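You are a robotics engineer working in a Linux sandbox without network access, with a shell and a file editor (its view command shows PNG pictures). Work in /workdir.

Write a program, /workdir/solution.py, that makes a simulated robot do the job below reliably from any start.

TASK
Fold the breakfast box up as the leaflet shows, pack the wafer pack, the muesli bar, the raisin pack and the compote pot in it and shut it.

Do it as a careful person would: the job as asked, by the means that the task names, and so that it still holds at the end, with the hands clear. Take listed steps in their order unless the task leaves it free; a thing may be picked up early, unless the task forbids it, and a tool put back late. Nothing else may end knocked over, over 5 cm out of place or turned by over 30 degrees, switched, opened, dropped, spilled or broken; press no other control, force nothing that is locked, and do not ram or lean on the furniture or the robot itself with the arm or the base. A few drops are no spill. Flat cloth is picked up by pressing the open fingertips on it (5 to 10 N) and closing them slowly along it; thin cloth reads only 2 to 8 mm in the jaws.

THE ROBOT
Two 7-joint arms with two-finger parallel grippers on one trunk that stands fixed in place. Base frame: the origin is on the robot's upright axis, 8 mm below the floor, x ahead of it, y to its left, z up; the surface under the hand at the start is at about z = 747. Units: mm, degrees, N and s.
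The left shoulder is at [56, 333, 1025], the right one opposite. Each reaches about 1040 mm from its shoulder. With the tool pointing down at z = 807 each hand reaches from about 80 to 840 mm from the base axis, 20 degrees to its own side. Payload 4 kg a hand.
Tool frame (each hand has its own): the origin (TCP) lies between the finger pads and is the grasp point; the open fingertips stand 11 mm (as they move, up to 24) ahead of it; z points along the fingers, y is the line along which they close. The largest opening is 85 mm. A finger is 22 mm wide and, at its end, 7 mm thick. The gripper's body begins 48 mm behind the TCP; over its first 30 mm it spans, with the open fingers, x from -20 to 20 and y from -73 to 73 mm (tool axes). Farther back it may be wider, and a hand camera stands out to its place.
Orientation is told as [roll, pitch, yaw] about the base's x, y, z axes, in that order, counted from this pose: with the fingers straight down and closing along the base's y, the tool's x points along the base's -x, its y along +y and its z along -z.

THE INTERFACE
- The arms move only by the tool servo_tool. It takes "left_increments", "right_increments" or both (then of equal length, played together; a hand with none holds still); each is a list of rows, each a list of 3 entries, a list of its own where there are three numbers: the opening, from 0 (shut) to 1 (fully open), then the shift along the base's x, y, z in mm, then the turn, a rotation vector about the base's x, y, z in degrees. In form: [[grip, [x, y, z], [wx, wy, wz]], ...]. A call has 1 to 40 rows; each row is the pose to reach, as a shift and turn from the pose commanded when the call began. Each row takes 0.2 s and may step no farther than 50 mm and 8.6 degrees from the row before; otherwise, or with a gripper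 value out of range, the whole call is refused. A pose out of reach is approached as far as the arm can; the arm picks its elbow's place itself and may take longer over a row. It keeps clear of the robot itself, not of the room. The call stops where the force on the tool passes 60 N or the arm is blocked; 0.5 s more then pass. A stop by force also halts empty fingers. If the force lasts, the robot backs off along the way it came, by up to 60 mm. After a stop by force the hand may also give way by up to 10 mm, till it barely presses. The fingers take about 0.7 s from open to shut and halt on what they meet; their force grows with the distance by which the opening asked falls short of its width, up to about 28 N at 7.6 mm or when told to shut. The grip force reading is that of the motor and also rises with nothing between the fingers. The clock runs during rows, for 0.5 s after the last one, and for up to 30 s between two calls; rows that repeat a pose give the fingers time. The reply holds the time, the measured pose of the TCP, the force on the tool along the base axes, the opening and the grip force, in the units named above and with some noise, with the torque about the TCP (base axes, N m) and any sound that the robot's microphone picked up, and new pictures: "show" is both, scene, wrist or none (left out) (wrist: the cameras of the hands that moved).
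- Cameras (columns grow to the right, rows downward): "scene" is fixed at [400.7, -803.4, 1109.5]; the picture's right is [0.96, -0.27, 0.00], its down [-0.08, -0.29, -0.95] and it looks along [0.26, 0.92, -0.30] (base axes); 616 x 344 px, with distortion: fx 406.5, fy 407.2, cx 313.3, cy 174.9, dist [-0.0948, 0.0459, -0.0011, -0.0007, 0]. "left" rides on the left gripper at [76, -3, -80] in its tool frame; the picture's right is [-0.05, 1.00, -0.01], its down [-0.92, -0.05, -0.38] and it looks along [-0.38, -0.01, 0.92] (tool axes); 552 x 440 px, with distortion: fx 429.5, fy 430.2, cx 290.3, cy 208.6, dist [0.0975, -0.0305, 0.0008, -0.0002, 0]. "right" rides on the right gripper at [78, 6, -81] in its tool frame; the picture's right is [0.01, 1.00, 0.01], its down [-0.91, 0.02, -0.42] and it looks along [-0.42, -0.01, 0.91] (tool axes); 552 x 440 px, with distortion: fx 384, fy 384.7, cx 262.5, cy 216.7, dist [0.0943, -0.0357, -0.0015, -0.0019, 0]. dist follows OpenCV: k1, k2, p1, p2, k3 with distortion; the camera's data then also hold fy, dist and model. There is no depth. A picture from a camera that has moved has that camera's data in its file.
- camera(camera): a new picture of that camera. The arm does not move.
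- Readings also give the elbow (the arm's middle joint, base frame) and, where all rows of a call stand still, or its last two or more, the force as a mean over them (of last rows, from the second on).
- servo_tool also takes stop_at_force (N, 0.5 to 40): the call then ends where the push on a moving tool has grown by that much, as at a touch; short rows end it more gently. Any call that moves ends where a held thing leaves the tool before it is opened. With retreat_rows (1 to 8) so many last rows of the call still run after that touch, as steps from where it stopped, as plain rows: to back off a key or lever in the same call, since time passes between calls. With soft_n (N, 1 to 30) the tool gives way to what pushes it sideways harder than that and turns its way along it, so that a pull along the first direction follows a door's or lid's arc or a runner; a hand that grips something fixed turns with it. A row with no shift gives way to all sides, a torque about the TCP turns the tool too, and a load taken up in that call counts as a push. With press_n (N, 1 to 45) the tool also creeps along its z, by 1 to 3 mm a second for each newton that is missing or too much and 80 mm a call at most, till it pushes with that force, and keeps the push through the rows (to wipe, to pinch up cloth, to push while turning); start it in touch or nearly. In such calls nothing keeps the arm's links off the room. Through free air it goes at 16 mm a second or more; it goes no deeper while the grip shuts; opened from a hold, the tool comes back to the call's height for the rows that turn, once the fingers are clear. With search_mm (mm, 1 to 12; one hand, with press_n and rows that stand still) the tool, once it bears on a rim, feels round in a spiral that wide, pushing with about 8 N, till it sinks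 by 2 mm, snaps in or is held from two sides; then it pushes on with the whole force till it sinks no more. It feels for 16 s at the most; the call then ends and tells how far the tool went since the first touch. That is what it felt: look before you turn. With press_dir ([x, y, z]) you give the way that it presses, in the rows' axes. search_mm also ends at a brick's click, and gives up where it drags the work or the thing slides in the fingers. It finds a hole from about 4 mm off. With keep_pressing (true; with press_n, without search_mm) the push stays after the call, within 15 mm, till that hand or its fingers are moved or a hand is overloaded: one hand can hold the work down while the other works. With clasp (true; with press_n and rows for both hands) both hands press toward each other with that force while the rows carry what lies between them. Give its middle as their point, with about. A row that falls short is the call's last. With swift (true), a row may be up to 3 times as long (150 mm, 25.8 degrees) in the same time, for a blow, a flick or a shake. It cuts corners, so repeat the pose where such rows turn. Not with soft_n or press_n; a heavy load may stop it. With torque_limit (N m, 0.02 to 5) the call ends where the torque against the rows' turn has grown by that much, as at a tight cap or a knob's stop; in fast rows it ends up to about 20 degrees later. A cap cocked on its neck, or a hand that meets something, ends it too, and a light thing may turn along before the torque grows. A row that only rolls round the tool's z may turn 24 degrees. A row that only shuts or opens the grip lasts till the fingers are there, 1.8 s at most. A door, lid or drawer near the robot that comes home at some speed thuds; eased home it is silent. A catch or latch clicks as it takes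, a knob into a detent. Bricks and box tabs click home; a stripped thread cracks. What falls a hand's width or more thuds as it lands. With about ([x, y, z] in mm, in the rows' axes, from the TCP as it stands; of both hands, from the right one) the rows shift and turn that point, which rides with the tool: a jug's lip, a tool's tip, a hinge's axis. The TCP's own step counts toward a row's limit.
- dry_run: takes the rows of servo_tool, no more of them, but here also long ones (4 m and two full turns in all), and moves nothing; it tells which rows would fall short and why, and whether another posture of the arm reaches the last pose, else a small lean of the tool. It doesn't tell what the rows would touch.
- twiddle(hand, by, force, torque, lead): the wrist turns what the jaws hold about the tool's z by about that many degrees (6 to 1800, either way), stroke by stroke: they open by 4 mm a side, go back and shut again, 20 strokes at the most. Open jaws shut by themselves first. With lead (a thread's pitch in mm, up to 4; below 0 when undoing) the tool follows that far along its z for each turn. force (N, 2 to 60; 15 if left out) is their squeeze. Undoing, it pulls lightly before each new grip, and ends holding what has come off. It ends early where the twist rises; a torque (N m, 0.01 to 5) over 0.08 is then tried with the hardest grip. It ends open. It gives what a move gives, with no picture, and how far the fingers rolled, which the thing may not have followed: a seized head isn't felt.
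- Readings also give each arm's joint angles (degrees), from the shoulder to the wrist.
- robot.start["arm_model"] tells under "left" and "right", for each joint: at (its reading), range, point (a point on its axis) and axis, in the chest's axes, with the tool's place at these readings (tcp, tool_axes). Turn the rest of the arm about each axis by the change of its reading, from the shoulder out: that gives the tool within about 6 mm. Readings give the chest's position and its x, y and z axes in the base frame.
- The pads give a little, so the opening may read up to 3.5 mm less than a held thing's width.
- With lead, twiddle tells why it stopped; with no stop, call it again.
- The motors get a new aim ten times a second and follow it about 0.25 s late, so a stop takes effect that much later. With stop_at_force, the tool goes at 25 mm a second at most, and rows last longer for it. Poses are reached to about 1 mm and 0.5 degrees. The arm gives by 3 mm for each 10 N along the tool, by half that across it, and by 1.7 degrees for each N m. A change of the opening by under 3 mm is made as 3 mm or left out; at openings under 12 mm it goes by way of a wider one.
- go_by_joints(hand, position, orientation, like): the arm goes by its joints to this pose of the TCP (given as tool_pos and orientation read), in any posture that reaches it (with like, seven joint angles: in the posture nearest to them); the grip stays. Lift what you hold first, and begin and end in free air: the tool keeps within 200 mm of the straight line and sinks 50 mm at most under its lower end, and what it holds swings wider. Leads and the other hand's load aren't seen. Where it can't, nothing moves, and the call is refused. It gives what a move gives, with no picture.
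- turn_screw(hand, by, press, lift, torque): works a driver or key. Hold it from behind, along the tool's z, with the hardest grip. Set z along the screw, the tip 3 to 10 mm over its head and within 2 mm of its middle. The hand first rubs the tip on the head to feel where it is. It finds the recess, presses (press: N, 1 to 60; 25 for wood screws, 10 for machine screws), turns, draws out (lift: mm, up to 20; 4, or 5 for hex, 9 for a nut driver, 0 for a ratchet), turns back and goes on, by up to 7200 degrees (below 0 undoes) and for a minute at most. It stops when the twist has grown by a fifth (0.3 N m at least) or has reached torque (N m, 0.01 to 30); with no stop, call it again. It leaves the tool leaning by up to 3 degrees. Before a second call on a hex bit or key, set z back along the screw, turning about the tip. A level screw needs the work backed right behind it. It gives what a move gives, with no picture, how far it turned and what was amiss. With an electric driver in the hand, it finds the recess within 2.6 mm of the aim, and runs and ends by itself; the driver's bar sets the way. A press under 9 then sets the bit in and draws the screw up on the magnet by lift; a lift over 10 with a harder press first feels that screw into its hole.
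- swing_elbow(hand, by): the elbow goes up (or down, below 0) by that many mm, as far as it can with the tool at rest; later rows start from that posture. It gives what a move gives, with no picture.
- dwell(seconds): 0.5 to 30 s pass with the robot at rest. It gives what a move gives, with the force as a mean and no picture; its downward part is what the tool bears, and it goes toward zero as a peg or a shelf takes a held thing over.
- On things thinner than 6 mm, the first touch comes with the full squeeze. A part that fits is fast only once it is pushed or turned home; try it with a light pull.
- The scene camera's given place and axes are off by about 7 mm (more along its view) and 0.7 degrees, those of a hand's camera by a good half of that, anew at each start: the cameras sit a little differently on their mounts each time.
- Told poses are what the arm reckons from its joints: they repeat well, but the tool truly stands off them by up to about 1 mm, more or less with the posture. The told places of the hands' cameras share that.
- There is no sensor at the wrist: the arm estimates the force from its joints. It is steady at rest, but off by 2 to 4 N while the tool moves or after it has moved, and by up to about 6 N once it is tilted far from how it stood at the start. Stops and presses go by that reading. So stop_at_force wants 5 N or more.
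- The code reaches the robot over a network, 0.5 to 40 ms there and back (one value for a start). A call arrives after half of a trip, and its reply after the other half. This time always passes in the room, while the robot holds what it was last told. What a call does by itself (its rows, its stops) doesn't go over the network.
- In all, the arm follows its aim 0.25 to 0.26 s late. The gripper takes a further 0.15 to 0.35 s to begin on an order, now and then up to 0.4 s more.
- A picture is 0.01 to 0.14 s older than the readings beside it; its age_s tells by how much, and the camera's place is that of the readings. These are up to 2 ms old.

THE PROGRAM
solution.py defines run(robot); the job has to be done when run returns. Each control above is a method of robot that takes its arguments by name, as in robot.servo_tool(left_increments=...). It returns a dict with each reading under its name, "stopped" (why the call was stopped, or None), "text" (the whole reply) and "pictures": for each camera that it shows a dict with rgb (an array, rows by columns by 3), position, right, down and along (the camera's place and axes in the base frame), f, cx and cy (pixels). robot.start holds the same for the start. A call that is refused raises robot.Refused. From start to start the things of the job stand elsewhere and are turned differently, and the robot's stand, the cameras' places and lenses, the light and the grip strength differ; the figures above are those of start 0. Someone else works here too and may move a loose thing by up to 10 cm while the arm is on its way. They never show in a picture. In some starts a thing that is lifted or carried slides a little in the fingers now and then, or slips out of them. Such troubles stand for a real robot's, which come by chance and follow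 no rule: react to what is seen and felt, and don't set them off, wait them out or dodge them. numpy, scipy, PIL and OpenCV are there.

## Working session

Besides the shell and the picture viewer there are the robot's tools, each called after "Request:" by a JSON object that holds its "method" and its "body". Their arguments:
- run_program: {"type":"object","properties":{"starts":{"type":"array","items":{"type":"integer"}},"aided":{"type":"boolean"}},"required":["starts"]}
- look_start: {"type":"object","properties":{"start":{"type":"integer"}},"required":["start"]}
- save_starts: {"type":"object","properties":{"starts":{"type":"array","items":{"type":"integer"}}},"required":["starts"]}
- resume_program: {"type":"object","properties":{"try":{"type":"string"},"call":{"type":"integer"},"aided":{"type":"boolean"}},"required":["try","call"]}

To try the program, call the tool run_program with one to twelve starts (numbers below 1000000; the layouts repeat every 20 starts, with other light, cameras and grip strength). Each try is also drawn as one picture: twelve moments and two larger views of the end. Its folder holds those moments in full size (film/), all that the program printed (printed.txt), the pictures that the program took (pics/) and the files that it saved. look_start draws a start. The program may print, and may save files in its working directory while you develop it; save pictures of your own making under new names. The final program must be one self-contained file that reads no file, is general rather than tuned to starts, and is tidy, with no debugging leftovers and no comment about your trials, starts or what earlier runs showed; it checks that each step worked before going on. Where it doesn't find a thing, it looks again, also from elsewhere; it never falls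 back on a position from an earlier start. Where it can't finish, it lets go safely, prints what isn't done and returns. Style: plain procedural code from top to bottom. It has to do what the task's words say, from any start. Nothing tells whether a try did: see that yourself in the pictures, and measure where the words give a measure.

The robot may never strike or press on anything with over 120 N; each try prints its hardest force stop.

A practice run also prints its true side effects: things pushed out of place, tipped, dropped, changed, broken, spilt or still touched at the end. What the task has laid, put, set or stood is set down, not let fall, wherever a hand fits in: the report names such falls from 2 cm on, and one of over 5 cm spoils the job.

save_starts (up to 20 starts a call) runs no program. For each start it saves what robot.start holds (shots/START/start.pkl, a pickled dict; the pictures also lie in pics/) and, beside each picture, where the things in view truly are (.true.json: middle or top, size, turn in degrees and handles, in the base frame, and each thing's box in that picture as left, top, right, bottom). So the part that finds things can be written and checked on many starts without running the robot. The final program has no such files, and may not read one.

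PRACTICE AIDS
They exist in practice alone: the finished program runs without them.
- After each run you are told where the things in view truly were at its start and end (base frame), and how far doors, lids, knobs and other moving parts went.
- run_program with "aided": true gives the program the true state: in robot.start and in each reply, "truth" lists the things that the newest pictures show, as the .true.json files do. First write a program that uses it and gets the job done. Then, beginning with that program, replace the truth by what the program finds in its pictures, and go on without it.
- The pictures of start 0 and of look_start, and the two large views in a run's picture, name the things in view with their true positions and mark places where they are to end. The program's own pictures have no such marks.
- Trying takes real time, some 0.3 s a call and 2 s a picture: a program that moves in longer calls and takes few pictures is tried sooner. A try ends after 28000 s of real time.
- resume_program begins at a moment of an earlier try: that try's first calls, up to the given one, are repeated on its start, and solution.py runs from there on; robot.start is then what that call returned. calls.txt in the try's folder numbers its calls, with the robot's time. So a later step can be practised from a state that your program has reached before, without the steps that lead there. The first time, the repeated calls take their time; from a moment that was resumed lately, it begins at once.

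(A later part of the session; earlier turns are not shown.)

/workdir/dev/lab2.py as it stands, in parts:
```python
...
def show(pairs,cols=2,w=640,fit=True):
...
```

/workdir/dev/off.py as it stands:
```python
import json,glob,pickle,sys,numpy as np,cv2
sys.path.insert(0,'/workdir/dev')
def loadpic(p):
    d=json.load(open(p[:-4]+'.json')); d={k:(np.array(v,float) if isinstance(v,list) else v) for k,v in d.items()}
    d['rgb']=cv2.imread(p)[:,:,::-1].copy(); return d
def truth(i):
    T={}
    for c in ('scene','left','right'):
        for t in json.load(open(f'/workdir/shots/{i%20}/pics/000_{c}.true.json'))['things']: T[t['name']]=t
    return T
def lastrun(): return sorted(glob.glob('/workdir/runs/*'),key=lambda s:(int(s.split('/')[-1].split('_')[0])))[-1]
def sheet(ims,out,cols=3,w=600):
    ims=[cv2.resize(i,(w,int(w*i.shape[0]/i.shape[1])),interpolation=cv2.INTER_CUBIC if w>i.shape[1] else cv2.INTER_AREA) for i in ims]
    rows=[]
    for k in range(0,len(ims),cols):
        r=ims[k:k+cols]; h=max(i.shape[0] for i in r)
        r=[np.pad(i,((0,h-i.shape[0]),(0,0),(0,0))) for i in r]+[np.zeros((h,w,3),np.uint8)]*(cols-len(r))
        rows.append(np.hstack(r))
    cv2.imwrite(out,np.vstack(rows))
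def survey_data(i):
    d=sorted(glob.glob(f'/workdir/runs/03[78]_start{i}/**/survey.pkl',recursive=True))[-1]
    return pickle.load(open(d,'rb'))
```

Request:
{"method": "run_program", "body": {"starts": [11,16,15], "aided": true}}

```text
start 11: the program ran to its end; ended at 1044 s after 653 calls; force stops 0; side effects: none; picture: runs/052_start11/film.png
truly, at the start (base frame, mm): breakfast box middle [405.0, -5.0, 742.0], turned 174.0 degrees; wafer pack middle [370.0, 458.0, 752.0], turned -25.0 degrees; breakfast box inside top [405.0, -6.0, 743.0], turned 174.0 degrees; muesli bar middle [555.0, 366.0, 750.0], turned 61.0 degrees; raisin pack middle [431.0, -482.0, 750.0], turned 74.0 degrees; compote pot middle [517.0, -421.0, 753.0], turned 38.0 degrees; breakfast box left lid wing middle [494.0, -239.0, 742.0], turned to 0.0 degrees (shut 90.0, open 0.0); breakfast box left back ear middle [516.0, -129.0, 742.0], turned to 0.0 degrees (shut 90.0, open 0.0); breakfast box inner wall middle [422.0, 167.0, 742.0], turned to -0.0 degrees (shut 90.0, open 0.0); breakfast box wall top middle [419.0, 138.0, 742.0], turned to -0.0 degrees (shut 90.0, open 0.0); breakfast box left front ear middle [539.0, 95.0, 742.0], turned to -0.0 degrees (shut 90.0, open 0.0); breakfast box front wall middle [416.0, 108.0, 742.0], turned to -0.0 degrees (shut 90.0, open 0.0); breakfast box lid middle [383.0, -225.0, 742.0], turned to 0.0 degrees (shut 90.0, open 0.0); breakfast box back wall middle [394.0, -117.0, 742.0], turned to -0.0 degrees (shut 90.0, open 0.0); breakfast box left side middle [527.0, -17.0, 742.0], turned to 0.0 degrees (shut 90.0, open 0.0); breakfast box lid flap middle [372.0, -328.0, 742.0], turned to 0.0 degrees (shut 90.0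, open 0.0)
truly, at the end (base frame, mm): breakfast box middle [424.0, 101.0, 742.0], turned 180.0 degrees; short divider middle [453.0, -658.0, 765.0], turned -1.0 degrees; long divider middle [452.0, -699.0, 765.0], turned -1.0 degrees; short divider middle [452.0, -741.0, 765.0], turned -1.0 degrees; divider holder middle [452.0, -741.0, 749.0], turned -91.0 degrees; breakfast box wall top middle [425.0, 184.0, 795.0], turned to 85.9 degrees (shut 90.0, open 0.0); long divider middle [451.0, -782.0, 765.0], turned -1.0 degrees; breakfast box front wall middle [425.0, 188.0, 768.0], turned to 89.5 degrees (shut 90.0, open 0.0); breakfast box inner wall middle [425.0, 180.0, 769.0], turned to 93.3 degrees (shut 90.0, open 0.0); breakfast box lid flap middle [425.0, 176.0, 771.0], turned to 86.9 degrees (shut 90.0, open 0.0); short divider middle [450.0, -823.0, 765.0], turned -1.0 degrees
truly, parts that move: breakfast box left lid wing turns from 90 (shut) to 0 (open) degrees: 0 at the start, 0 to 169.5 on the way, 97.8 at the end; breakfast box left back ear turns from 90 (shut) to 0 (open) degrees: 0 at the start, -34.7 to 147.2 on the way, 89.6 at the end; breakfast box inner wall turns from 90 (shut) to 0 (open) degrees: -0 at the start, -0 to 108 on the way, 93.3 at the end; breakfast box wall top turns from 90 (shut) to 0 (open) degrees: -0 at the start, -0.1 to 106 on the way, 85.9 at the end; breakfast box left front ear turns from 90 (shut) to 0 (open) degrees: -0 at the start, -34.8 to 146.2 on the way, 89.6 at the end; breakfast box front wall turns from 90 (shut) to 0 (open) degrees: -0 at the start, -0 to 90.4 on the way, 89.5 at the end; breakfast box lid turns from 90 (shut) to 0 (open) degrees: 0 at the start, 0 to 92.8 on the way, 92.8 at the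 end; breakfast box back wall turns from 90 (shut) to 0 (open) degrees: -0 at the start, -0 to 90.5 on the way, 87.7 at the end

start 16: the program ran to its end; ended at 1230 s after 780 calls; force stops 0; side effects: none; picture: runs/052_start16/film.png
truly, at the start (base frame, mm): breakfast box middle [491.0, -156.0, 737.0], turned 28.0 degrees; wafer pack middle [521.0, 221.0, 747.0], turned 79.0 degrees; breakfast box inside top [490.0, -155.0, 739.0], turned 28.0 degrees; muesli bar middle [444.0, 237.0, 745.0], turned 83.0 degrees; raisin pack middle [497.0, -434.0, 746.0], turned -145.0 degrees; compote pot middle [344.0, -370.0, 748.0], turned 0.0 degrees; breakfast box right lid wing middle [487.0, 95.0, 737.0], turned to 0.0 degrees (shut 90.0, open 0.0); breakfast box right back ear middle [548.0, 0.0, 737.0], turned to 0.0 degrees (shut 90.0, open 0.0); breakfast box left front ear middle [434.0, -313.0, 737.0], turned to -0.0 degrees (shut 90.0, open 0.0); breakfast box lid middle [388.0, 40.0, 737.0], turned to -0.0 degrees (shut 90.0, open 0.0); breakfast box front wall middle [543.0, -257.0, 737.0], turned to -0.0 degrees (shut 90.0, open 0.0); breakfast box wall top middle [557.0, -283.0, 737.0], turned to -0.0 degrees (shut 90.0, open 0.0); breakfast box left side middle [382.0, -213.0, 737.0], turned to 0.0 degrees (shut 90.0, open 0.0); breakfast box inner wall middle [571.0, -309.0, 737.0], turned to -0.0 degrees (shut 90.0, open 0.0); breakfast box lid flap middle [341.0, 132.0, 737.0], turned to 0.0 degrees (shut 90.0, open 0.0); breakfast box back wall middle [438.0, -56.0, 737.0], turned to -0.0 degrees (shut 90.0, open 0.0)
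truly, at the end (base frame, mm): muesli bar middle [525.0, -103.0, 748.0], turned -88.0 degrees; short divider middle [539.0, -639.0, 761.0], turned -3.0 degrees; long divider middle [536.0, -680.0, 761.0], turned -3.0 degrees; breakfast box wall top middle [466.0, -194.0, 790.0], turned to 88.8 degrees (shut 90.0, open 0.0); divider holder middle [534.0, -722.0, 744.0], turned -93.0 degrees; breakfast box front wall middle [466.0, -198.0, 764.0], turned to 89.5 degrees (shut 90.0, open 0.0)
truly, parts that move: breakfast box right lid wing turns from 90 (shut) to 0 (open) degrees: 0 at the start, 0 to 172 on the way, 102.6 at the end; breakfast box right back ear turns from 90 (shut) to 0 (open) degrees: 0 at the start, -31.4 to 144.7 on the way, 89.5 at the end; breakfast box left front ear turns from 90 (shut) to 0 (open) degrees: -0 at the start, -30 to 145.6 on the way, 89.6 at the end; breakfast box lid turns from 90 (shut) to 0 (open) degrees: -0 at the start, -0 to 92.6 on the way, 92.6 at the end; breakfast box front wall turns from 90 (shut) to 0 (open) degrees: -0 at the start, -0 to 90.6 on the way, 89.5 at the end; breakfast box wall top turns from 90 (shut) to 0 (open) degrees: -0 at the start, -0.1 to 106.1 on the way, 88.8 at the end; breakfast box left side turns from 90 (shut) to 0 (open) degrees: 0 at the start, 0 to 147.4 on the way, 89.5 at the end; breakfast box inner wall turns from 90 (shut) to 0 (open) degrees: -0 at the start, -0 to 106.2 on the way, 90.4 at the end

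start 15: the program ran to its end; ended at 813 s after 471 calls; force stops 0; side effects: none; picture: runs/052_start15/film.png
truly, at the start (base frame, mm): breakfast box middle [673.0, 116.0, 732.0], turned 130.0 degrees; wafer pack middle [554.0, 357.0, 742.0], turned 101.0 degrees; breakfast box inside top [672.0, 115.0, 734.0], turned 130.0 degrees; muesli bar middle [666.0, 335.0, 741.0], turned -139.0 degrees; raisin pack middle [744.0, -443.0, 741.0], turned 76.0 degrees; compote pot middle [489.0, -300.0, 744.0], turned -87.0 degrees; breakfast box right back ear middle [508.0, 139.0, 732.0], turned to 0.0 degrees (shut 90.0, open 0.0); breakfast box right side middle [594.0, 211.0, 732.0], turned to 0.0 degrees (shut 90.0, open 0.0); breakfast box left lid wing middle [572.0, -114.0, 732.0], turned to 0.0 degrees (shut 90.0, open 0.0); breakfast box lid flap middle [423.0, -91.0, 732.0], turned to 0.0 degrees (shut 90.0, open 0.0); breakfast box right lid wing middle [428.0, 59.0, 732.0], turned to 0.0 degrees (shut 90.0, open 0.0); breakfast box lid middle [503.0, -25.0, 732.0], turned to 0.0 degrees (shut 90.0, open 0.0); breakfast box right front ear middle [681.0, 282.0, 732.0], turned to -0.0 degrees (shut 90.0, open 0.0); breakfast box back wall middle [586.0, 44.0, 732.0], turned to -0.0 degrees (shut 90.0, open 0.0); breakfast box left back ear middle [665.0, -51.0, 732.0], turned to 0.0 degrees (shut 90.0, open 0.0); breakfast box front wall middle [760.0, 188.0, 732.0], turned to -0.0 degrees (shut 90.0, open 0.0)
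truly, at the end (base frame, mm): breakfast box middle [545.0, 101.0, 732.0], turned 179.0 degrees; wafer pack middle [561.0, 486.0, 742.0], turned 180.0 degrees; breakfast box inside top [545.0, 99.0, 734.0], turned 179.0 degrees; muesli bar middle [678.0, 486.0, 741.0], turned -180.0 degrees; raisin pack middle [744.0, -443.0, 741.0], turned 76.0 degrees; compote pot middle [447.0, -433.0, 744.0], turned -87.0 degrees; breakfast box lid flap middle [541.0, -216.0, 762.0], turned to 45.2 degrees (shut 90.0, open 0.0); breakfast box wall top middle [546.0, 184.0, 786.0], turned to 87.7 degrees (shut 90.0, open 0.0); breakfast box left front ear middle [614.0, 183.0, 759.0], turned to 89.6 degrees (shut 90.0, open 0.0); breakfast box left lid wing middle [631.0, -124.0, 762.0], turned to 99.5 degrees (shut 90.0, open 0.0); breakfast box left side middle [642.0, 99.0, 759.0], turned to 89.2 degrees (shut 90.0, open 0.0); breakfast box inner wall middle [546.0, 180.0, 760.0], turned to 91.6 degrees (shut 90.0, open 0.0); breakfast box right lid wing middle [453.0, -122.0, 762.0], turned to 97.9 degrees (shut 90.0, open 0.0); breakfast box front wall middle [546.0, 187.0, 759.0], turned to 89.5 degrees (shut 90.0, open 0.0); breakfast box lid middle [542.0, -120.0, 741.0], turned to -3.2 degrees (shut 90.0, open 0.0); breakfast box right front ear middle [478.0, 185.0, 759.0], turned to 89.6 degrees (shut 90.0, open 0.0)
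truly, parts that move: breakfast box right back ear turns from 90 (shut) to 0 (open) degrees: 0 at the start, -42.3 to 145.5 on the way, 82.2 at the end; breakfast box right side turns from 90 (shut) to 0 (open) degrees: 0 at the start, 0 to 150.4 on the way, 89 at the end; breakfast box left lid wing turns from 90 (shut) to 0 (open) degrees: 0 at the start, 0 to 172 on the way, 99.5 at the end; breakfast box lid flap turns from 90 (shut) to 0 (open) degrees: 0 at the start, -0.1 to 106.4 on the way, 45.2 at the end; breakfast box right lid wing turns from 90 (shut) to 0 (open) degrees: 0 at the start, 0 to 169.2 on the way, 97.9 at the end; breakfast box lid turns from 90 (shut) to 0 (open) degrees: 0 at the start, -4.1 to 0 on the way, -3.2 at the end; breakfast box right front ear turns from 90 (shut) to 0 (open) degrees: -0 at the start, -42.4 to 144.6 on the way, 89.6 at the end; breakfast box back wall turns from 90 (shut) to 0 (open) degrees: -0 at the start, -0 to 71.5 on the way, 5.8 at the end
```

```bash
cd /workdir && WD=190 ./G '^(XX|==|!!|a )' | grep -v -E 'feel_table|(side|ear) [0-9]'
```

```text
# 052_start11
== survey c36 t=86
== make_room c164 t=238
== slide_blank c174 t=258
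== fold_sides_and_ears c252 t=428
a raise_front_wall:8<fold_front_wall:2 c264 front wall 24 true 0.0
!! roll_front_wall:27<fold_front_wall:3 heard: click, click
== fold_front_wall c289 t=502
a crease:19<fold_wings_and_flap:3 c308 flap 51 true 53.3
a crease:19<fold_wings_and_flap:5 c318 far wing 93 true 98.2
a crease:19<fold_wings_and_flap:5 c328 near wing 99 true 97.0
== fold_wings_and_flap c333 t=588
a raise_lid:30 c356 back wall 38 true 0.0
== raise_lid c357 t=642
== pack_food c633 t=1002
== shut_lid c653 t=1044
# 052_start15
!! survey:14 left hand out of reach, approached as far as the arm can: row 10 (row 10: joint 4 at its end (1 is at the shoulder); short by 7.0 mm and 8.0 degrees)
!! stand_back:1<survey:26 right hand out of reach, approached as far as the arm can: row 5 (row 5: joint 4 at its end (1 is at the shoulder); short by 11.0 mm and 0.0 degrees)
== survey c36 t=87
!! pick_up:21<park:3 stopped in row 2 (left hand): the held thing left the tool; the commanded pose is now the measured one
== make_room c273 t=387
== slide_blank c290 t=422
== fold_sides_and_ears c366 t=596
a raise_front_wall:8<fold_front_wall:2 c378 front wall 23 true 0.0
!! roll_front_wall:27<fold_front_wall:3 heard: click, click
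== fold_front_wall c404 t=673
a crease:19<fold_wings_and_flap:3 c422 flap 55 true 57.9
a crease:19<fold_wings_and_flap:5 c432 far wing 96 true 99.6
a crease:19<fold_wings_and_flap:5 c442 near wing 99 true 98.0
== fold_wings_and_flap c448 t=760
!! raise_lid:21 right hand out of reach, approached as far as the arm can: row 2 (row 2: joint 6 at its end (1 is at the shoulder); short by 20.0 mm and 0.0 degrees)
a raise_lid:30 c471 back wall 4 true 0.0
XX raise_lid RuntimeError("the lid wouldn't stay up")
# 052_start16
== survey c36 t=84
!! set_down:4<park:12 stopped in row 5 (left hand): the held thing left the tool; the commanded pose is now the measured one
== make_room c274 t=378
== slide_blank c284 t=398
== fold_sides_and_ears c362 t=568
a raise_front_wall:8<fold_front_wall:2 c374 front wall 23 true 0.0
!! roll_front_wall:27<fold_front_wall:3 heard: click, click
== fold_front_wall c400 t=643
a crease:19<fold_wings_and_flap:3 c417 flap 49 true 53.1
a crease:19<fold_wings_and_flap:5 c428 far wing 86 true 99.7
a crease:19<fold_wings_and_flap:5 c435 far wing 99 true 102.9
a crease:19<fold_wings_and_flap:5 c444 near wing 0 true 0.7
a crease:19<fold_wings_and_flap:5 c454 near wing 99 true 97.1
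== fold_wings_and_flap c459 t=770
a raise_lid:30 c483 back wall 39 true 0.0
== raise_lid c484 t=825
== pack_food c760 t=1188
== shut_lid c780 t=1230
```

View /workdir/runs/052_start16/film.png

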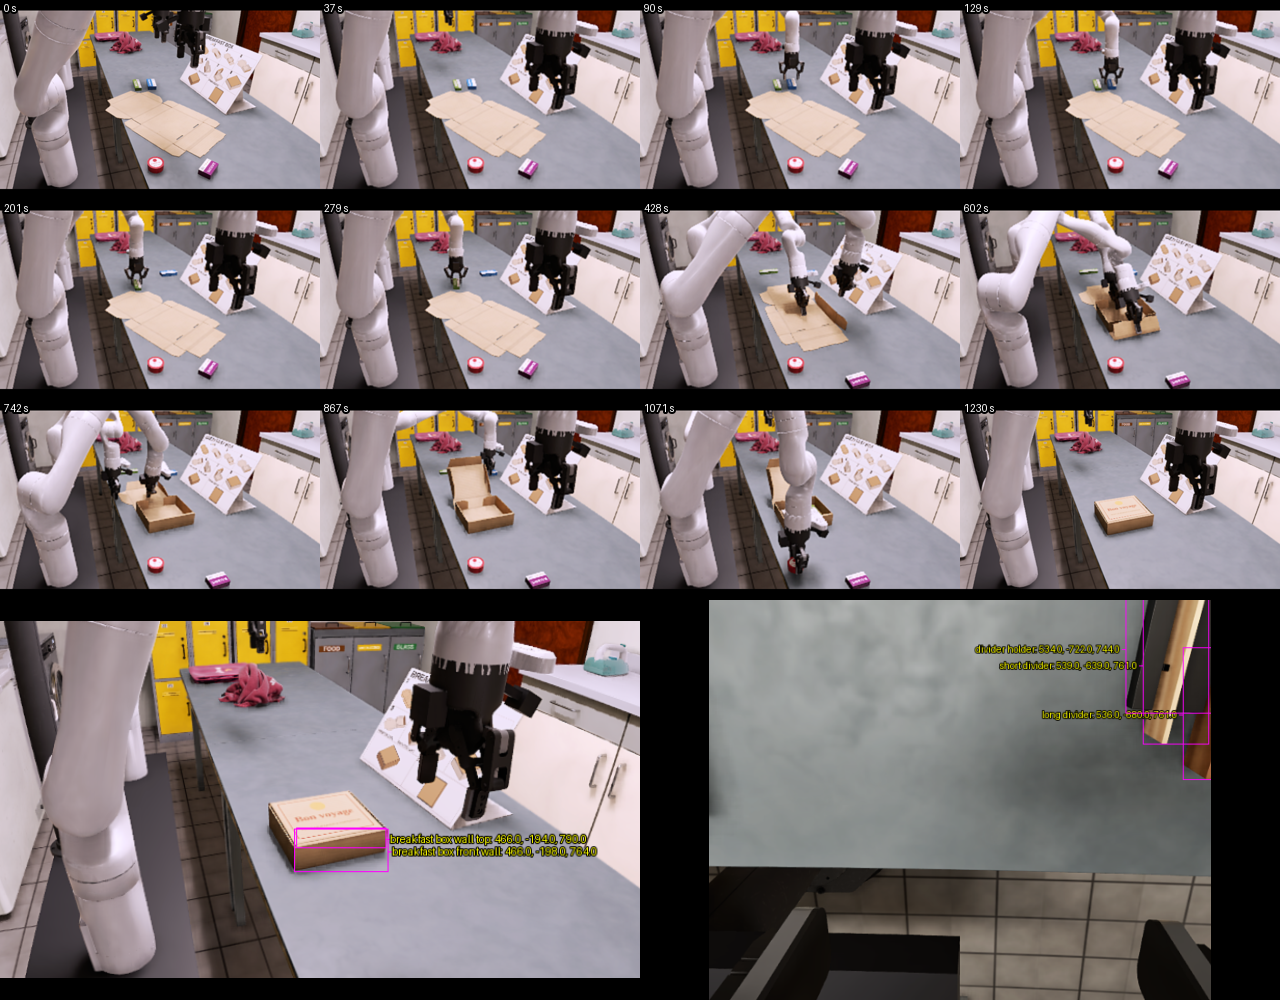

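```bash
cd /workdir && WD=140 ./G '^(m raise_lid|f see_packed:3<pack_food|b .*shut_lid|m shut_lid)' | sed 's/ t=[0-9]*//' | awk '/# 052_start16/{exit} 1'
```

```text
# 052_start11
m raise_lid:11 c339 r[1.9, -372.1, 87.0] F[1, 0, 0] o34.0 g0
m raise_lid:12 c340 r[1.5, -315.6, 17.5] F[0, -1, -1] o34.0 g0
m raise_lid:13 c341 r[2.2, -315.4, 16.5] F[3, 0, 0] o3.0 g24
m raise_lid:19 c342 r[1.3, -118.5, 231.5] F[3, -2, 2] o3.0 g24
m raise_lid:20 c343 r[0.9, -118.0, 229.8] F[0, 0, 1] o30.0 g0
m raise_lid:21 c344 r[1.3, -339.9, 29.6] F[1, 0, -2] o0.0 g22
m raise_lid:22 c345 r[1.1, -172.3, 122.4] F[1, -1, -3] o0.0 g22
m raise_lid:23 c346 r[0.8, -147.8, 73.3] F[0, -1, -2] o80.3 g0
m raise_lid:24 c347 r[0.5, -75.5, 76.2] F[-1, -7, -1] o81.8 g3
m raise_lid:26 c349 r[0.5, -254.0, 56.5] F[-1, 1, -3] o40.3 g0
m raise_lid:27 c350 r[1.1, -340.6, 250.2] F[0, -1, -1] o85.1 g0
f see_packed:3<pack_food:6 c626 wafer  q=1.17 [376, 88, 90, 106, 47] uv[-48.6, -3.6] err [-0.0, -0.0] w-0.7
f see_packed:3<pack_food:6 c628 muesli q=0.98 [487, 87, 91, 98, 30] uv[62.9, -4.8] err [-0.5, -1.1] w-0.2
f see_packed:3<pack_food:6 c630 compot q=1.23 [432, 109, 0, 53, 53] uv[7.9, 17.3] err [-1.5, -1.0] w0.3
f see_packed:3<pack_food:6 c632 raisin q=1.16 [430, 35, 0, 60, 41] uv[5.8, -56.5] err [-0.6, 0.2] w-0.2
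b look_at_box:16<shut_lid:11 c635 q=0.93 [424.6, 91.7, 360.1] box[0.4, 0.3, 0.1] -0.1
m shut_lid:12 c636 l[-0.9, 94.6, 33.7] F[-1, 0, 2] o0.0 g24
m shut_lid:13 c637 r[0.1, -248.3, 76.6] F[1, 1, -4] o82.1 g0
m shut_lid:14 c638 r[-0.7, -113.8, 76.6] F[1, -1, -3] o82.1 g0
m shut_lid:15 c639 r[-1.1, -73.6, 78.0] F[1, -1, -2] o82.1 g0
m shut_lid:16 c640 r[-1.7, -54.1, 64.6] F[1, -1, 0] o79.5 g1
m shut_lid:17 c641 l[0.1, 93.9, 122.3] F[2, 0, 1] o0.0 g23
m shut_lid:18 c642 l[-0.1, 71.0, 76.2] F[1, 5, 3] o0.0 g23 r[-1.5, -52.1, 60.4] F[1, -4, 1] o80.3 g2
m shut_lid:19 c643 l[-0.8, 74.5, 62.2] F[1, 4, 0] o0.0 g23 r[-1.2, -48.7, 57.9] F[-1, -5, 6] o82.1 g6
m shut_lid:20 c645 l[0.4, 59.7, 109.2] F[-1, 0, 1] o0.0 g24
m shut_lid:21 c646 l[-1.2, 67.8, 57.3] F[2, -2, 4] o0.0 g23 r[-1.3, -45.3, 47.3] F[1, 0, -2] o79.9 g0
m shut_lid:23 c648 l[-0.1, 75.3, 124.3] F[1, 0, 0] o0.0 g24 r[-0.1, -91.3, 110.2] F[0, 1, -1] o79.9 g0
b look_at_box:16<shut_lid:27 c651 q=0.92 [423.6, 99.9, 359.8] Lid=93 Fl=87 box[0.4, 1.1, 0.1] 0.2
# 052_start15
m raise_lid:11 c454 r[0.4, -361.4, 93.7] F[0, 2, 0] o33.5 g0
m raise_lid:12 c455 r[1.2, -314.9, 18.4] F[0, 1, -1] o33.5 g0
m raise_lid:13 c456 r[1.1, -313.4, 17.3] F[1, 1, 0] o2.9 g15
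m raise_lid:19 c457 r[-1.0, -115.9, 230.6] F[1, -1, 3] o3.2 g15
m raise_lid:20 c458 r[-0.0, -115.9, 228.5] F[0, 1, 0] o29.9 g0
m raise_lid:21 c459 r[-0.1, -104.7, 250.7] F[2, 2, 0] o29.9 g0
m raise_lid:22 c460 r[-0.0, -171.9, 123.4] F[-1, 0, -1] o0.0 g16
m raise_lid:23 c461 r[0.5, -147.5, 74.2] F[-1, 1, -1] o80.3 g0
m raise_lid:24 c462 r[-1.9, -71.3, 78.2] F[-1, 1, -2] o80.3 g0
m raise_lid:26 c464 r[0.3, -253.9, 57.4] F[-2, 2, 0] o39.6 g0
m raise_lid:27 c465 r[-0.4, -340.4, 250.7] F[0, 2, -1] o85.3 g0
```

```bash
cd /workdir && python3 -c "
import sys; sys.path.insert(0,'dev')
from lab2 import *
show([('052_start16',428),('052_start16',483),('052_start11',632),('052_start11',651)],w=700)"; WD=130 ./G '^(m raise_edge.*wings|b .*(crease|hold))' 052_start16 | awk '/c435/{f=1} f' | head -12
```

```text
052_start16 428 0.74 {'far front ear': 90, 'far back ear': 82, 'far side': 90, 'near front ear': 90, 'near back ear': 84, 'near side': 90, 'front wall': 90, 'wall top': 90, 'inner wall': 90, 'flap': 50}
052_start16 483 0.92 {'far front ear': 90, 'far back ear': 81, 'far side': 90, 'near front ear': 90, 'near back ear': 87, 'near side': 90, 'front wall': 90, 'wall top': 90, 'inner wall': 90, 'flap': 50, 'far wing': 104, 'near wing': 97, 'back wall': 39, 'lid': 8}
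052_start11 632 0.91 {'far front ear': 90, 'far back ear': 83, 'far side': 90, 'near front ear': 90, 'near back ear': 88, 'near side': 90, 'front wall': 90, 'wall top': 90, 'inner wall': 90, 'flap': 51, 'far wing': 108, 'near wing': 105, 'back wall': 38, 'lid': 20}
052_start11 651 0.92 {'far front ear': 90, 'far back ear': 83, 'far side': 90, 'near front ear': 90, 'near back ear': 88, 'near side': 90, 'front wall': 90, 'wall top': 90, 'inner wall': 90, 'flap': 88, 'far wing': 110, 'near wing': 105, 'back wall': 88, 'lid': 92}
b look_at_box:16<crease:19 c435 q=0.99 [471.4, -100.7, 182.4] Rw=103 box[0.5, 0.4, -0.2] -0.4
b look_at_box:16<crease:19 c444 q=0.99 [471.6, -100.6, 182.4] box[0.4, 0.4, -0.2] -0.4
b look_at_box:16<crease:19 c454 q=0.98 [471.7, -101.7, 182.4] Lw=97 box[0.3, -0.7, -0.2] -0.4
b look_at_box:16<unhold:2 c458 q=0.91 [469.2, -102.4, 182.2] box[0.7, 0.7, -0.2] -0.2
b look_at_box:16<hold:10 c465 q=0.98 [469.0, -103.5, 182.4] box[1.0, -0.5, -0.2] -0.4
b look_at_box:16<unhold:2 c481 q=0.95 [467.8, -103.7, 182.5] Lid=7 box[1.2, 0.4, -0.2] -0.5
```

View /workdir/tmp/a.png

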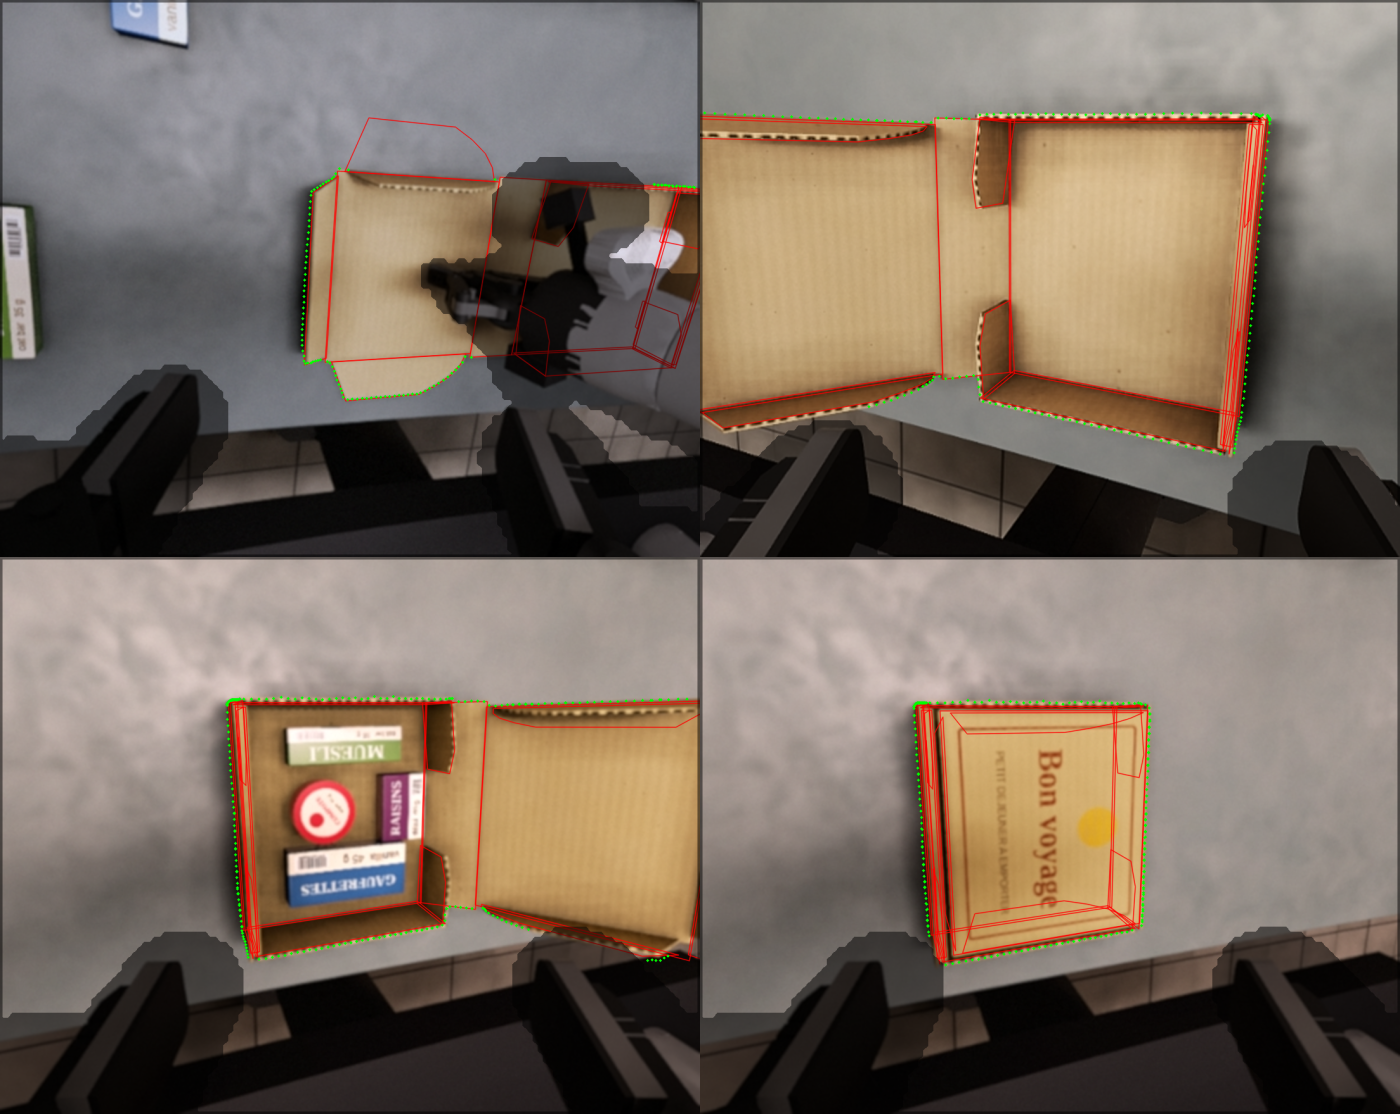

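```bash
cd /workdir && for r in 15 16; do grep -B4 -A12 -E '^!! (pick_up|set_down).*left the tool' runs/052_start$r/log.txt | grep -v '^!h' | cut -c1-150; echo; done; grep -B7 'c444 q' runs/052_start16/log.txt | cut -c1-130|head -4
```

```text
m squeeze:5<pick_up:19 c125 t=196 l[-175.0, 132.5, 6.2] F[0, -1, 4] o37.1 g0
m squeeze:6<pick_up:19 c126 t=199 l[-175.0, 132.5, 6.9] F[0, -1, 4] o41.8 g2
m pick_up:21<park:3 c131 t=204 l[-174.7, 132.9, 18.1] F[1, 1, 0] o38.5 g2
!! pick_up:21<park:3 stopped in row 2 (left hand): the held thing left the tool; the commanded pose is now the measured one
m release:2<pick_up:24 c132 t=206 l[-174.8, 132.9, 19.4] F[1, 1, 0] o47.5 g0
m release:4<pick_up:24 c133 t=207 l[-174.8, 132.9, 89.4] F[1, 2, -1] o47.5 g0
m stand_back:1<find_food:2 c134 t=214 l[-422.1, 69.7, 288.9] F[4, 2, 1] o85.3 g0 r[329.0, -547.5, 289.1] F[0, 1, 0] o85.3 g0
m close_up:5<find_food:7 c135 t=216 l[-199.8, 82.0, 277.9] F[1, -1, 1] o85.3 g0
m close_up:5<find_food:7 c137 t=219 l[-181.1, 16.9, 258.5] F[2, 0, 0] o85.3 g0
f spot_food:2<close_up:6 c138 muesli q=0.93 [666, 337, 220, 112, 34] uv[-175.5, 134.5] err [-0.0, 0.8] w-0.9
f spot_food:2<close_up:6 c138 muesli q=0.93 [666, 337, 220, 112, 34] uv[-175.5, 134.5] err [-0.0, 0.8] w-0.9
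m stand_back:1<close_up:7 c139 t=224 l[-421.1, 69.4, 289.6] F[0, 0, 1] o85.3 g0
m pick_up:6<park:3 c140 t=226 l[-175.5, 134.5, 87.9] F[0, 0, 1] o85.3 g0
f pick_up:8<park:3 c141 muesli q=1.16 [665, 337, 221, 113, 35] uv[-176.0, 133.9] err [-0.8, 0.8] w-0.4
m pick_up:17<park:3 c142 t=228 l[-175.8, 134.0, 36.1] F[3, 2, 2] o50.0 g0
m pick_up:18<park:3 c143 t=230 l[-176.4, 133.7, 7.6] F[1, 0, 1] o50.0 g0

m squeeze:6<pick_up:19 c132 t=204 l[142.0, -371.2, 6.1] F[0, 0, 1] o33.4 g4
m pick_up:21<park:3 c137 t=209 l[141.8, -371.7, 18.1] F[-2, -1, -2] o33.4 g4
m set_down:4<park:12 c142 t=215 l[168.0, -421.4, 47.0] F[0, 0, 0] o31.9 g0
!! set_down:4<park:12 stopped in row 5 (left hand): the held thing left the tool; the commanded pose is now the measured one
m release:2<put_by:6 c147 t=220 l[167.9, -421.1, 48.1] F[0, 0, 0] o40.7 g0
m release:4<put_by:6 c148 t=222 l[168.0, -421.2, 118.5] F[1, 1, 0] o40.7 g0
m stand_back:1<park:14 c149 t=225 l[273.5, -580.8, 289.0] F[-1, -1, -1] o85.1 g0
m stand_back:1<find_food:2 c150 t=226 l[273.5, -580.9, 288.9] F[-1, -1, -1] o85.1 g0 r[-180.0, 276.4, 289.1] F[-2, -2, 1] o85.1 g0
m close_up:5<find_food:7 c151 t=228 l[210.9, -378.9, 277.3] F[-1, 0, -2] o85.1 g0
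f spot_food:2<close_up:6 c152 muesli q=1.08 [443, 253, 77, 113, 35] uv[149.7, -383.9] err [-0.8, -0.8] w-0.4
f spot_food:2<close_up:6 c152 muesli q=1.08 [443, 253, 77, 113, 35] uv[149.7, -383.9] err [-0.8, -0.8] w-0.4
m stand_back:1<close_up:7 c153 t=232 l[273.4, -581.8, 289.2] F[0, 1, -1] o85.1 g0
m pick_up:6<park:3 c154 t=235 l[149.6, -382.8, 87.7] F[0, 0, 0] o85.1 g0
f pick_up:8<park:3 c155 muesli q=1.18 [442, 253, 77, 112, 34] uv[149.0, -384.2] err [-1.6, -0.8] w-0.9
m pick_up:17<park:3 c156 t=237 l[149.0, -383.3, 36.3] F[0, -1, 0] o51.3 g0
m pick_up:18<park:3 c157 t=239 l[149.4, -383.1, 8.4] F[-1, -1, 0] o51.3 g0

m raise_edge:13<crease:13 c436 t=720 l[-162.4, -235.2, 7.5] F[-1, 1, 1] o36.5 g0
m raise_edge:14<crease:13 c437 t=722 l[-148.3, -233.0, -0.4] F[-10, -1, 5] o37.2 g0
m raise_edge:15<crease:13 c438 t=724 l[-148.1, -237.1, 3.4] F[-7, 2, 2] o36.5 g0
m raise_edge:20<crease:13 c439 t=726 l[-129.1, -252.4, 27.4] F[-1, 1, 0] o0.0 g20
```

```bash
cd /workdir && grep -B12 -E '^m squeeze:5<pick_up:19 c125' runs/052_start15/log.txt | cut -c1-120; echo;  grep -E '^m (squeeze:6|pick_up:21|set_down)' runs/052_start1[156]/log.txt | awk '{f=$1; sub(/.*start/,"",f); sub(/\/.*/,"",f); k=substr($2,1,2); o=$(NF-1); g=$NF; if(k=="sq") printf "%s/%s ", substr(o,2),substr(g,2); else if (k=="pi") printf "| L%s/%s ",substr(o,2),substr(g,2); else {printf "S%s/%s ",substr(o,2),substr(g,2); if ($2 ~ /set_down:7/) print f}}'
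```

```text
m pick_up:17<park:3 c93 t=159 l[-174.8, 133.6, 36.1] F[2, 0, 2] o50.0 g0
m pick_up:18<park:3 c94 t=161 l[-174.9, 132.4, 7.9] F[0, -1, 4] o50.0 g0
m squeeze:5<pick_up:19 c95 t=162 l[-174.9, 132.4, 6.6] F[0, -1, 4] o41.0 g0
m squeeze:6<pick_up:19 c96 t=164 l[-174.9, 132.4, 6.0] F[0, -1, 4] o36.0 g0
m squeeze:5<pick_up:19 c101 t=169 l[-174.9, 132.4, 6.5] F[0, -1, 4] o40.0 g0
m squeeze:6<pick_up:19 c102 t=170 l[-174.9, 132.4, 5.9] F[0, -1, 4] o35.3 g0
m squeeze:5<pick_up:19 c107 t=176 l[-174.9, 132.4, 6.4] F[0, -1, 3] o39.2 g0
m squeeze:6<pick_up:19 c108 t=178 l[-174.8, 132.5, 5.9] F[0, -1, 4] o35.3 g0
m squeeze:5<pick_up:19 c113 t=183 l[-174.9, 132.5, 6.4] F[0, -1, 4] o39.2 g0
m squeeze:6<pick_up:19 c114 t=184 l[-174.9, 132.5, 6.0] F[0, -1, 4] o34.9 g1
m squeeze:5<pick_up:19 c119 t=190 l[-174.9, 132.5, 6.4] F[0, -1, 3] o38.5 g0
m squeeze:6<pick_up:19 c120 t=191 l[-175.0, 132.5, 6.0] F[0, -1, 4] o34.6 g1
m squeeze:5<pick_up:19 c125 t=196 l[-175.0, 132.5, 6.2] F[0, -1, 4] o37.1 g0

49.2/0 49.2/0 48.5/0 48.5/0 48.5/0 48.5/0 48.1/2 | L48.1/1 S48.1/1 S47.7/2 11
31.1/0 31.1/0 30.3/0 29.6/1 30.0/1 29.6/2 29.2/2 29.2/4 | L29.2/4 S29.2/5 S29.2/5 11
49.2/0 49.2/0 49.2/0 48.5/0 48.5/0 48.5/0 48.1/2 | L48.1/1 S48.1/2 S48.1/2 11
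31.8/0 30.7/0 30.7/0 30.0/0 29.6/1 29.2/2 29.2/2 | L29.2/2 S29.2/2 S29.2/3 11
54.0/0 54.0/0 53.3/0 53.3/0 52.2/0 51.4/1 51.4/2 51.4/2 53.3/0 | L51.1/3 S51.1/4 S51.1/4 11
41.1/0 40.3/0 40.0/2 40.0/2 39.6/3 | L39.6/3 S39.6/2 S39.6/2 11
47.5/0 47.5/0 46.4/0 46.4/0 46.4/0 46.1/1 | L46.1/2 S46.1/2 S46.1/1 15
36.0/0 35.3/0 35.3/0 34.9/1 34.6/1 41.8/2 | L38.5/2 36.4/0 36.4/0 35.3/0 34.9/1 34.9/0 34.6/2 33.8/3 | L33.8/3 S33.8/3 S33.8/3 15
51.1/0 51.1/0 50.4/0 49.3/0 49.3/0 48.2/1 48.2/2 48.2/2 47.9/3 | L47.9/3 S47.9/3 S47.9/3 15
45.6/0 45.6/0 45.6/0 45.2/1 45.2/1 44.8/2 | L44.8/1 S44.8/1 S44.8/2 16
36.5/0 35.7/0 35.0/1 35.0/0 34.6/1 33.8/2 33.4/4 | L33.4/4 S31.9/0 36.1/0 35.3/0 35.3/0 34.6/1 34.6/1 33.8/2 33.4/4 | L33.4/4 S33.4/4 S33.4/4 16
42.9/0 42.2/0 42.2/0 41.4/2 41.0/2 40.7/2 40.3/4 | L40.3/3 S40.3/4 S40.3/3 16
46.4/0 46.4/0 46.4/0 45.6/0 45.6/0 45.6/0 45.2/1 45.2/0 44.8/1 | L44.8/1 S44.8/1 S44.8/2 16
35.7/0 35.7/0 35.0/0 34.6/2 33.8/2 33.8/2 | L33.8/2 S33.8/2 S33.8/2 16
53.2/0 53.2/0 52.4/1 52.4/2 52.4/1 52.1/2 | L52.1/2 S52.1/2 S52.4/2 16
42.6/0 42.6/0 41.4/0 41.0/1 40.7/2 40.7/2 40.3/4 | L40.3/3 S40.3/3 S40.3/4 16
```

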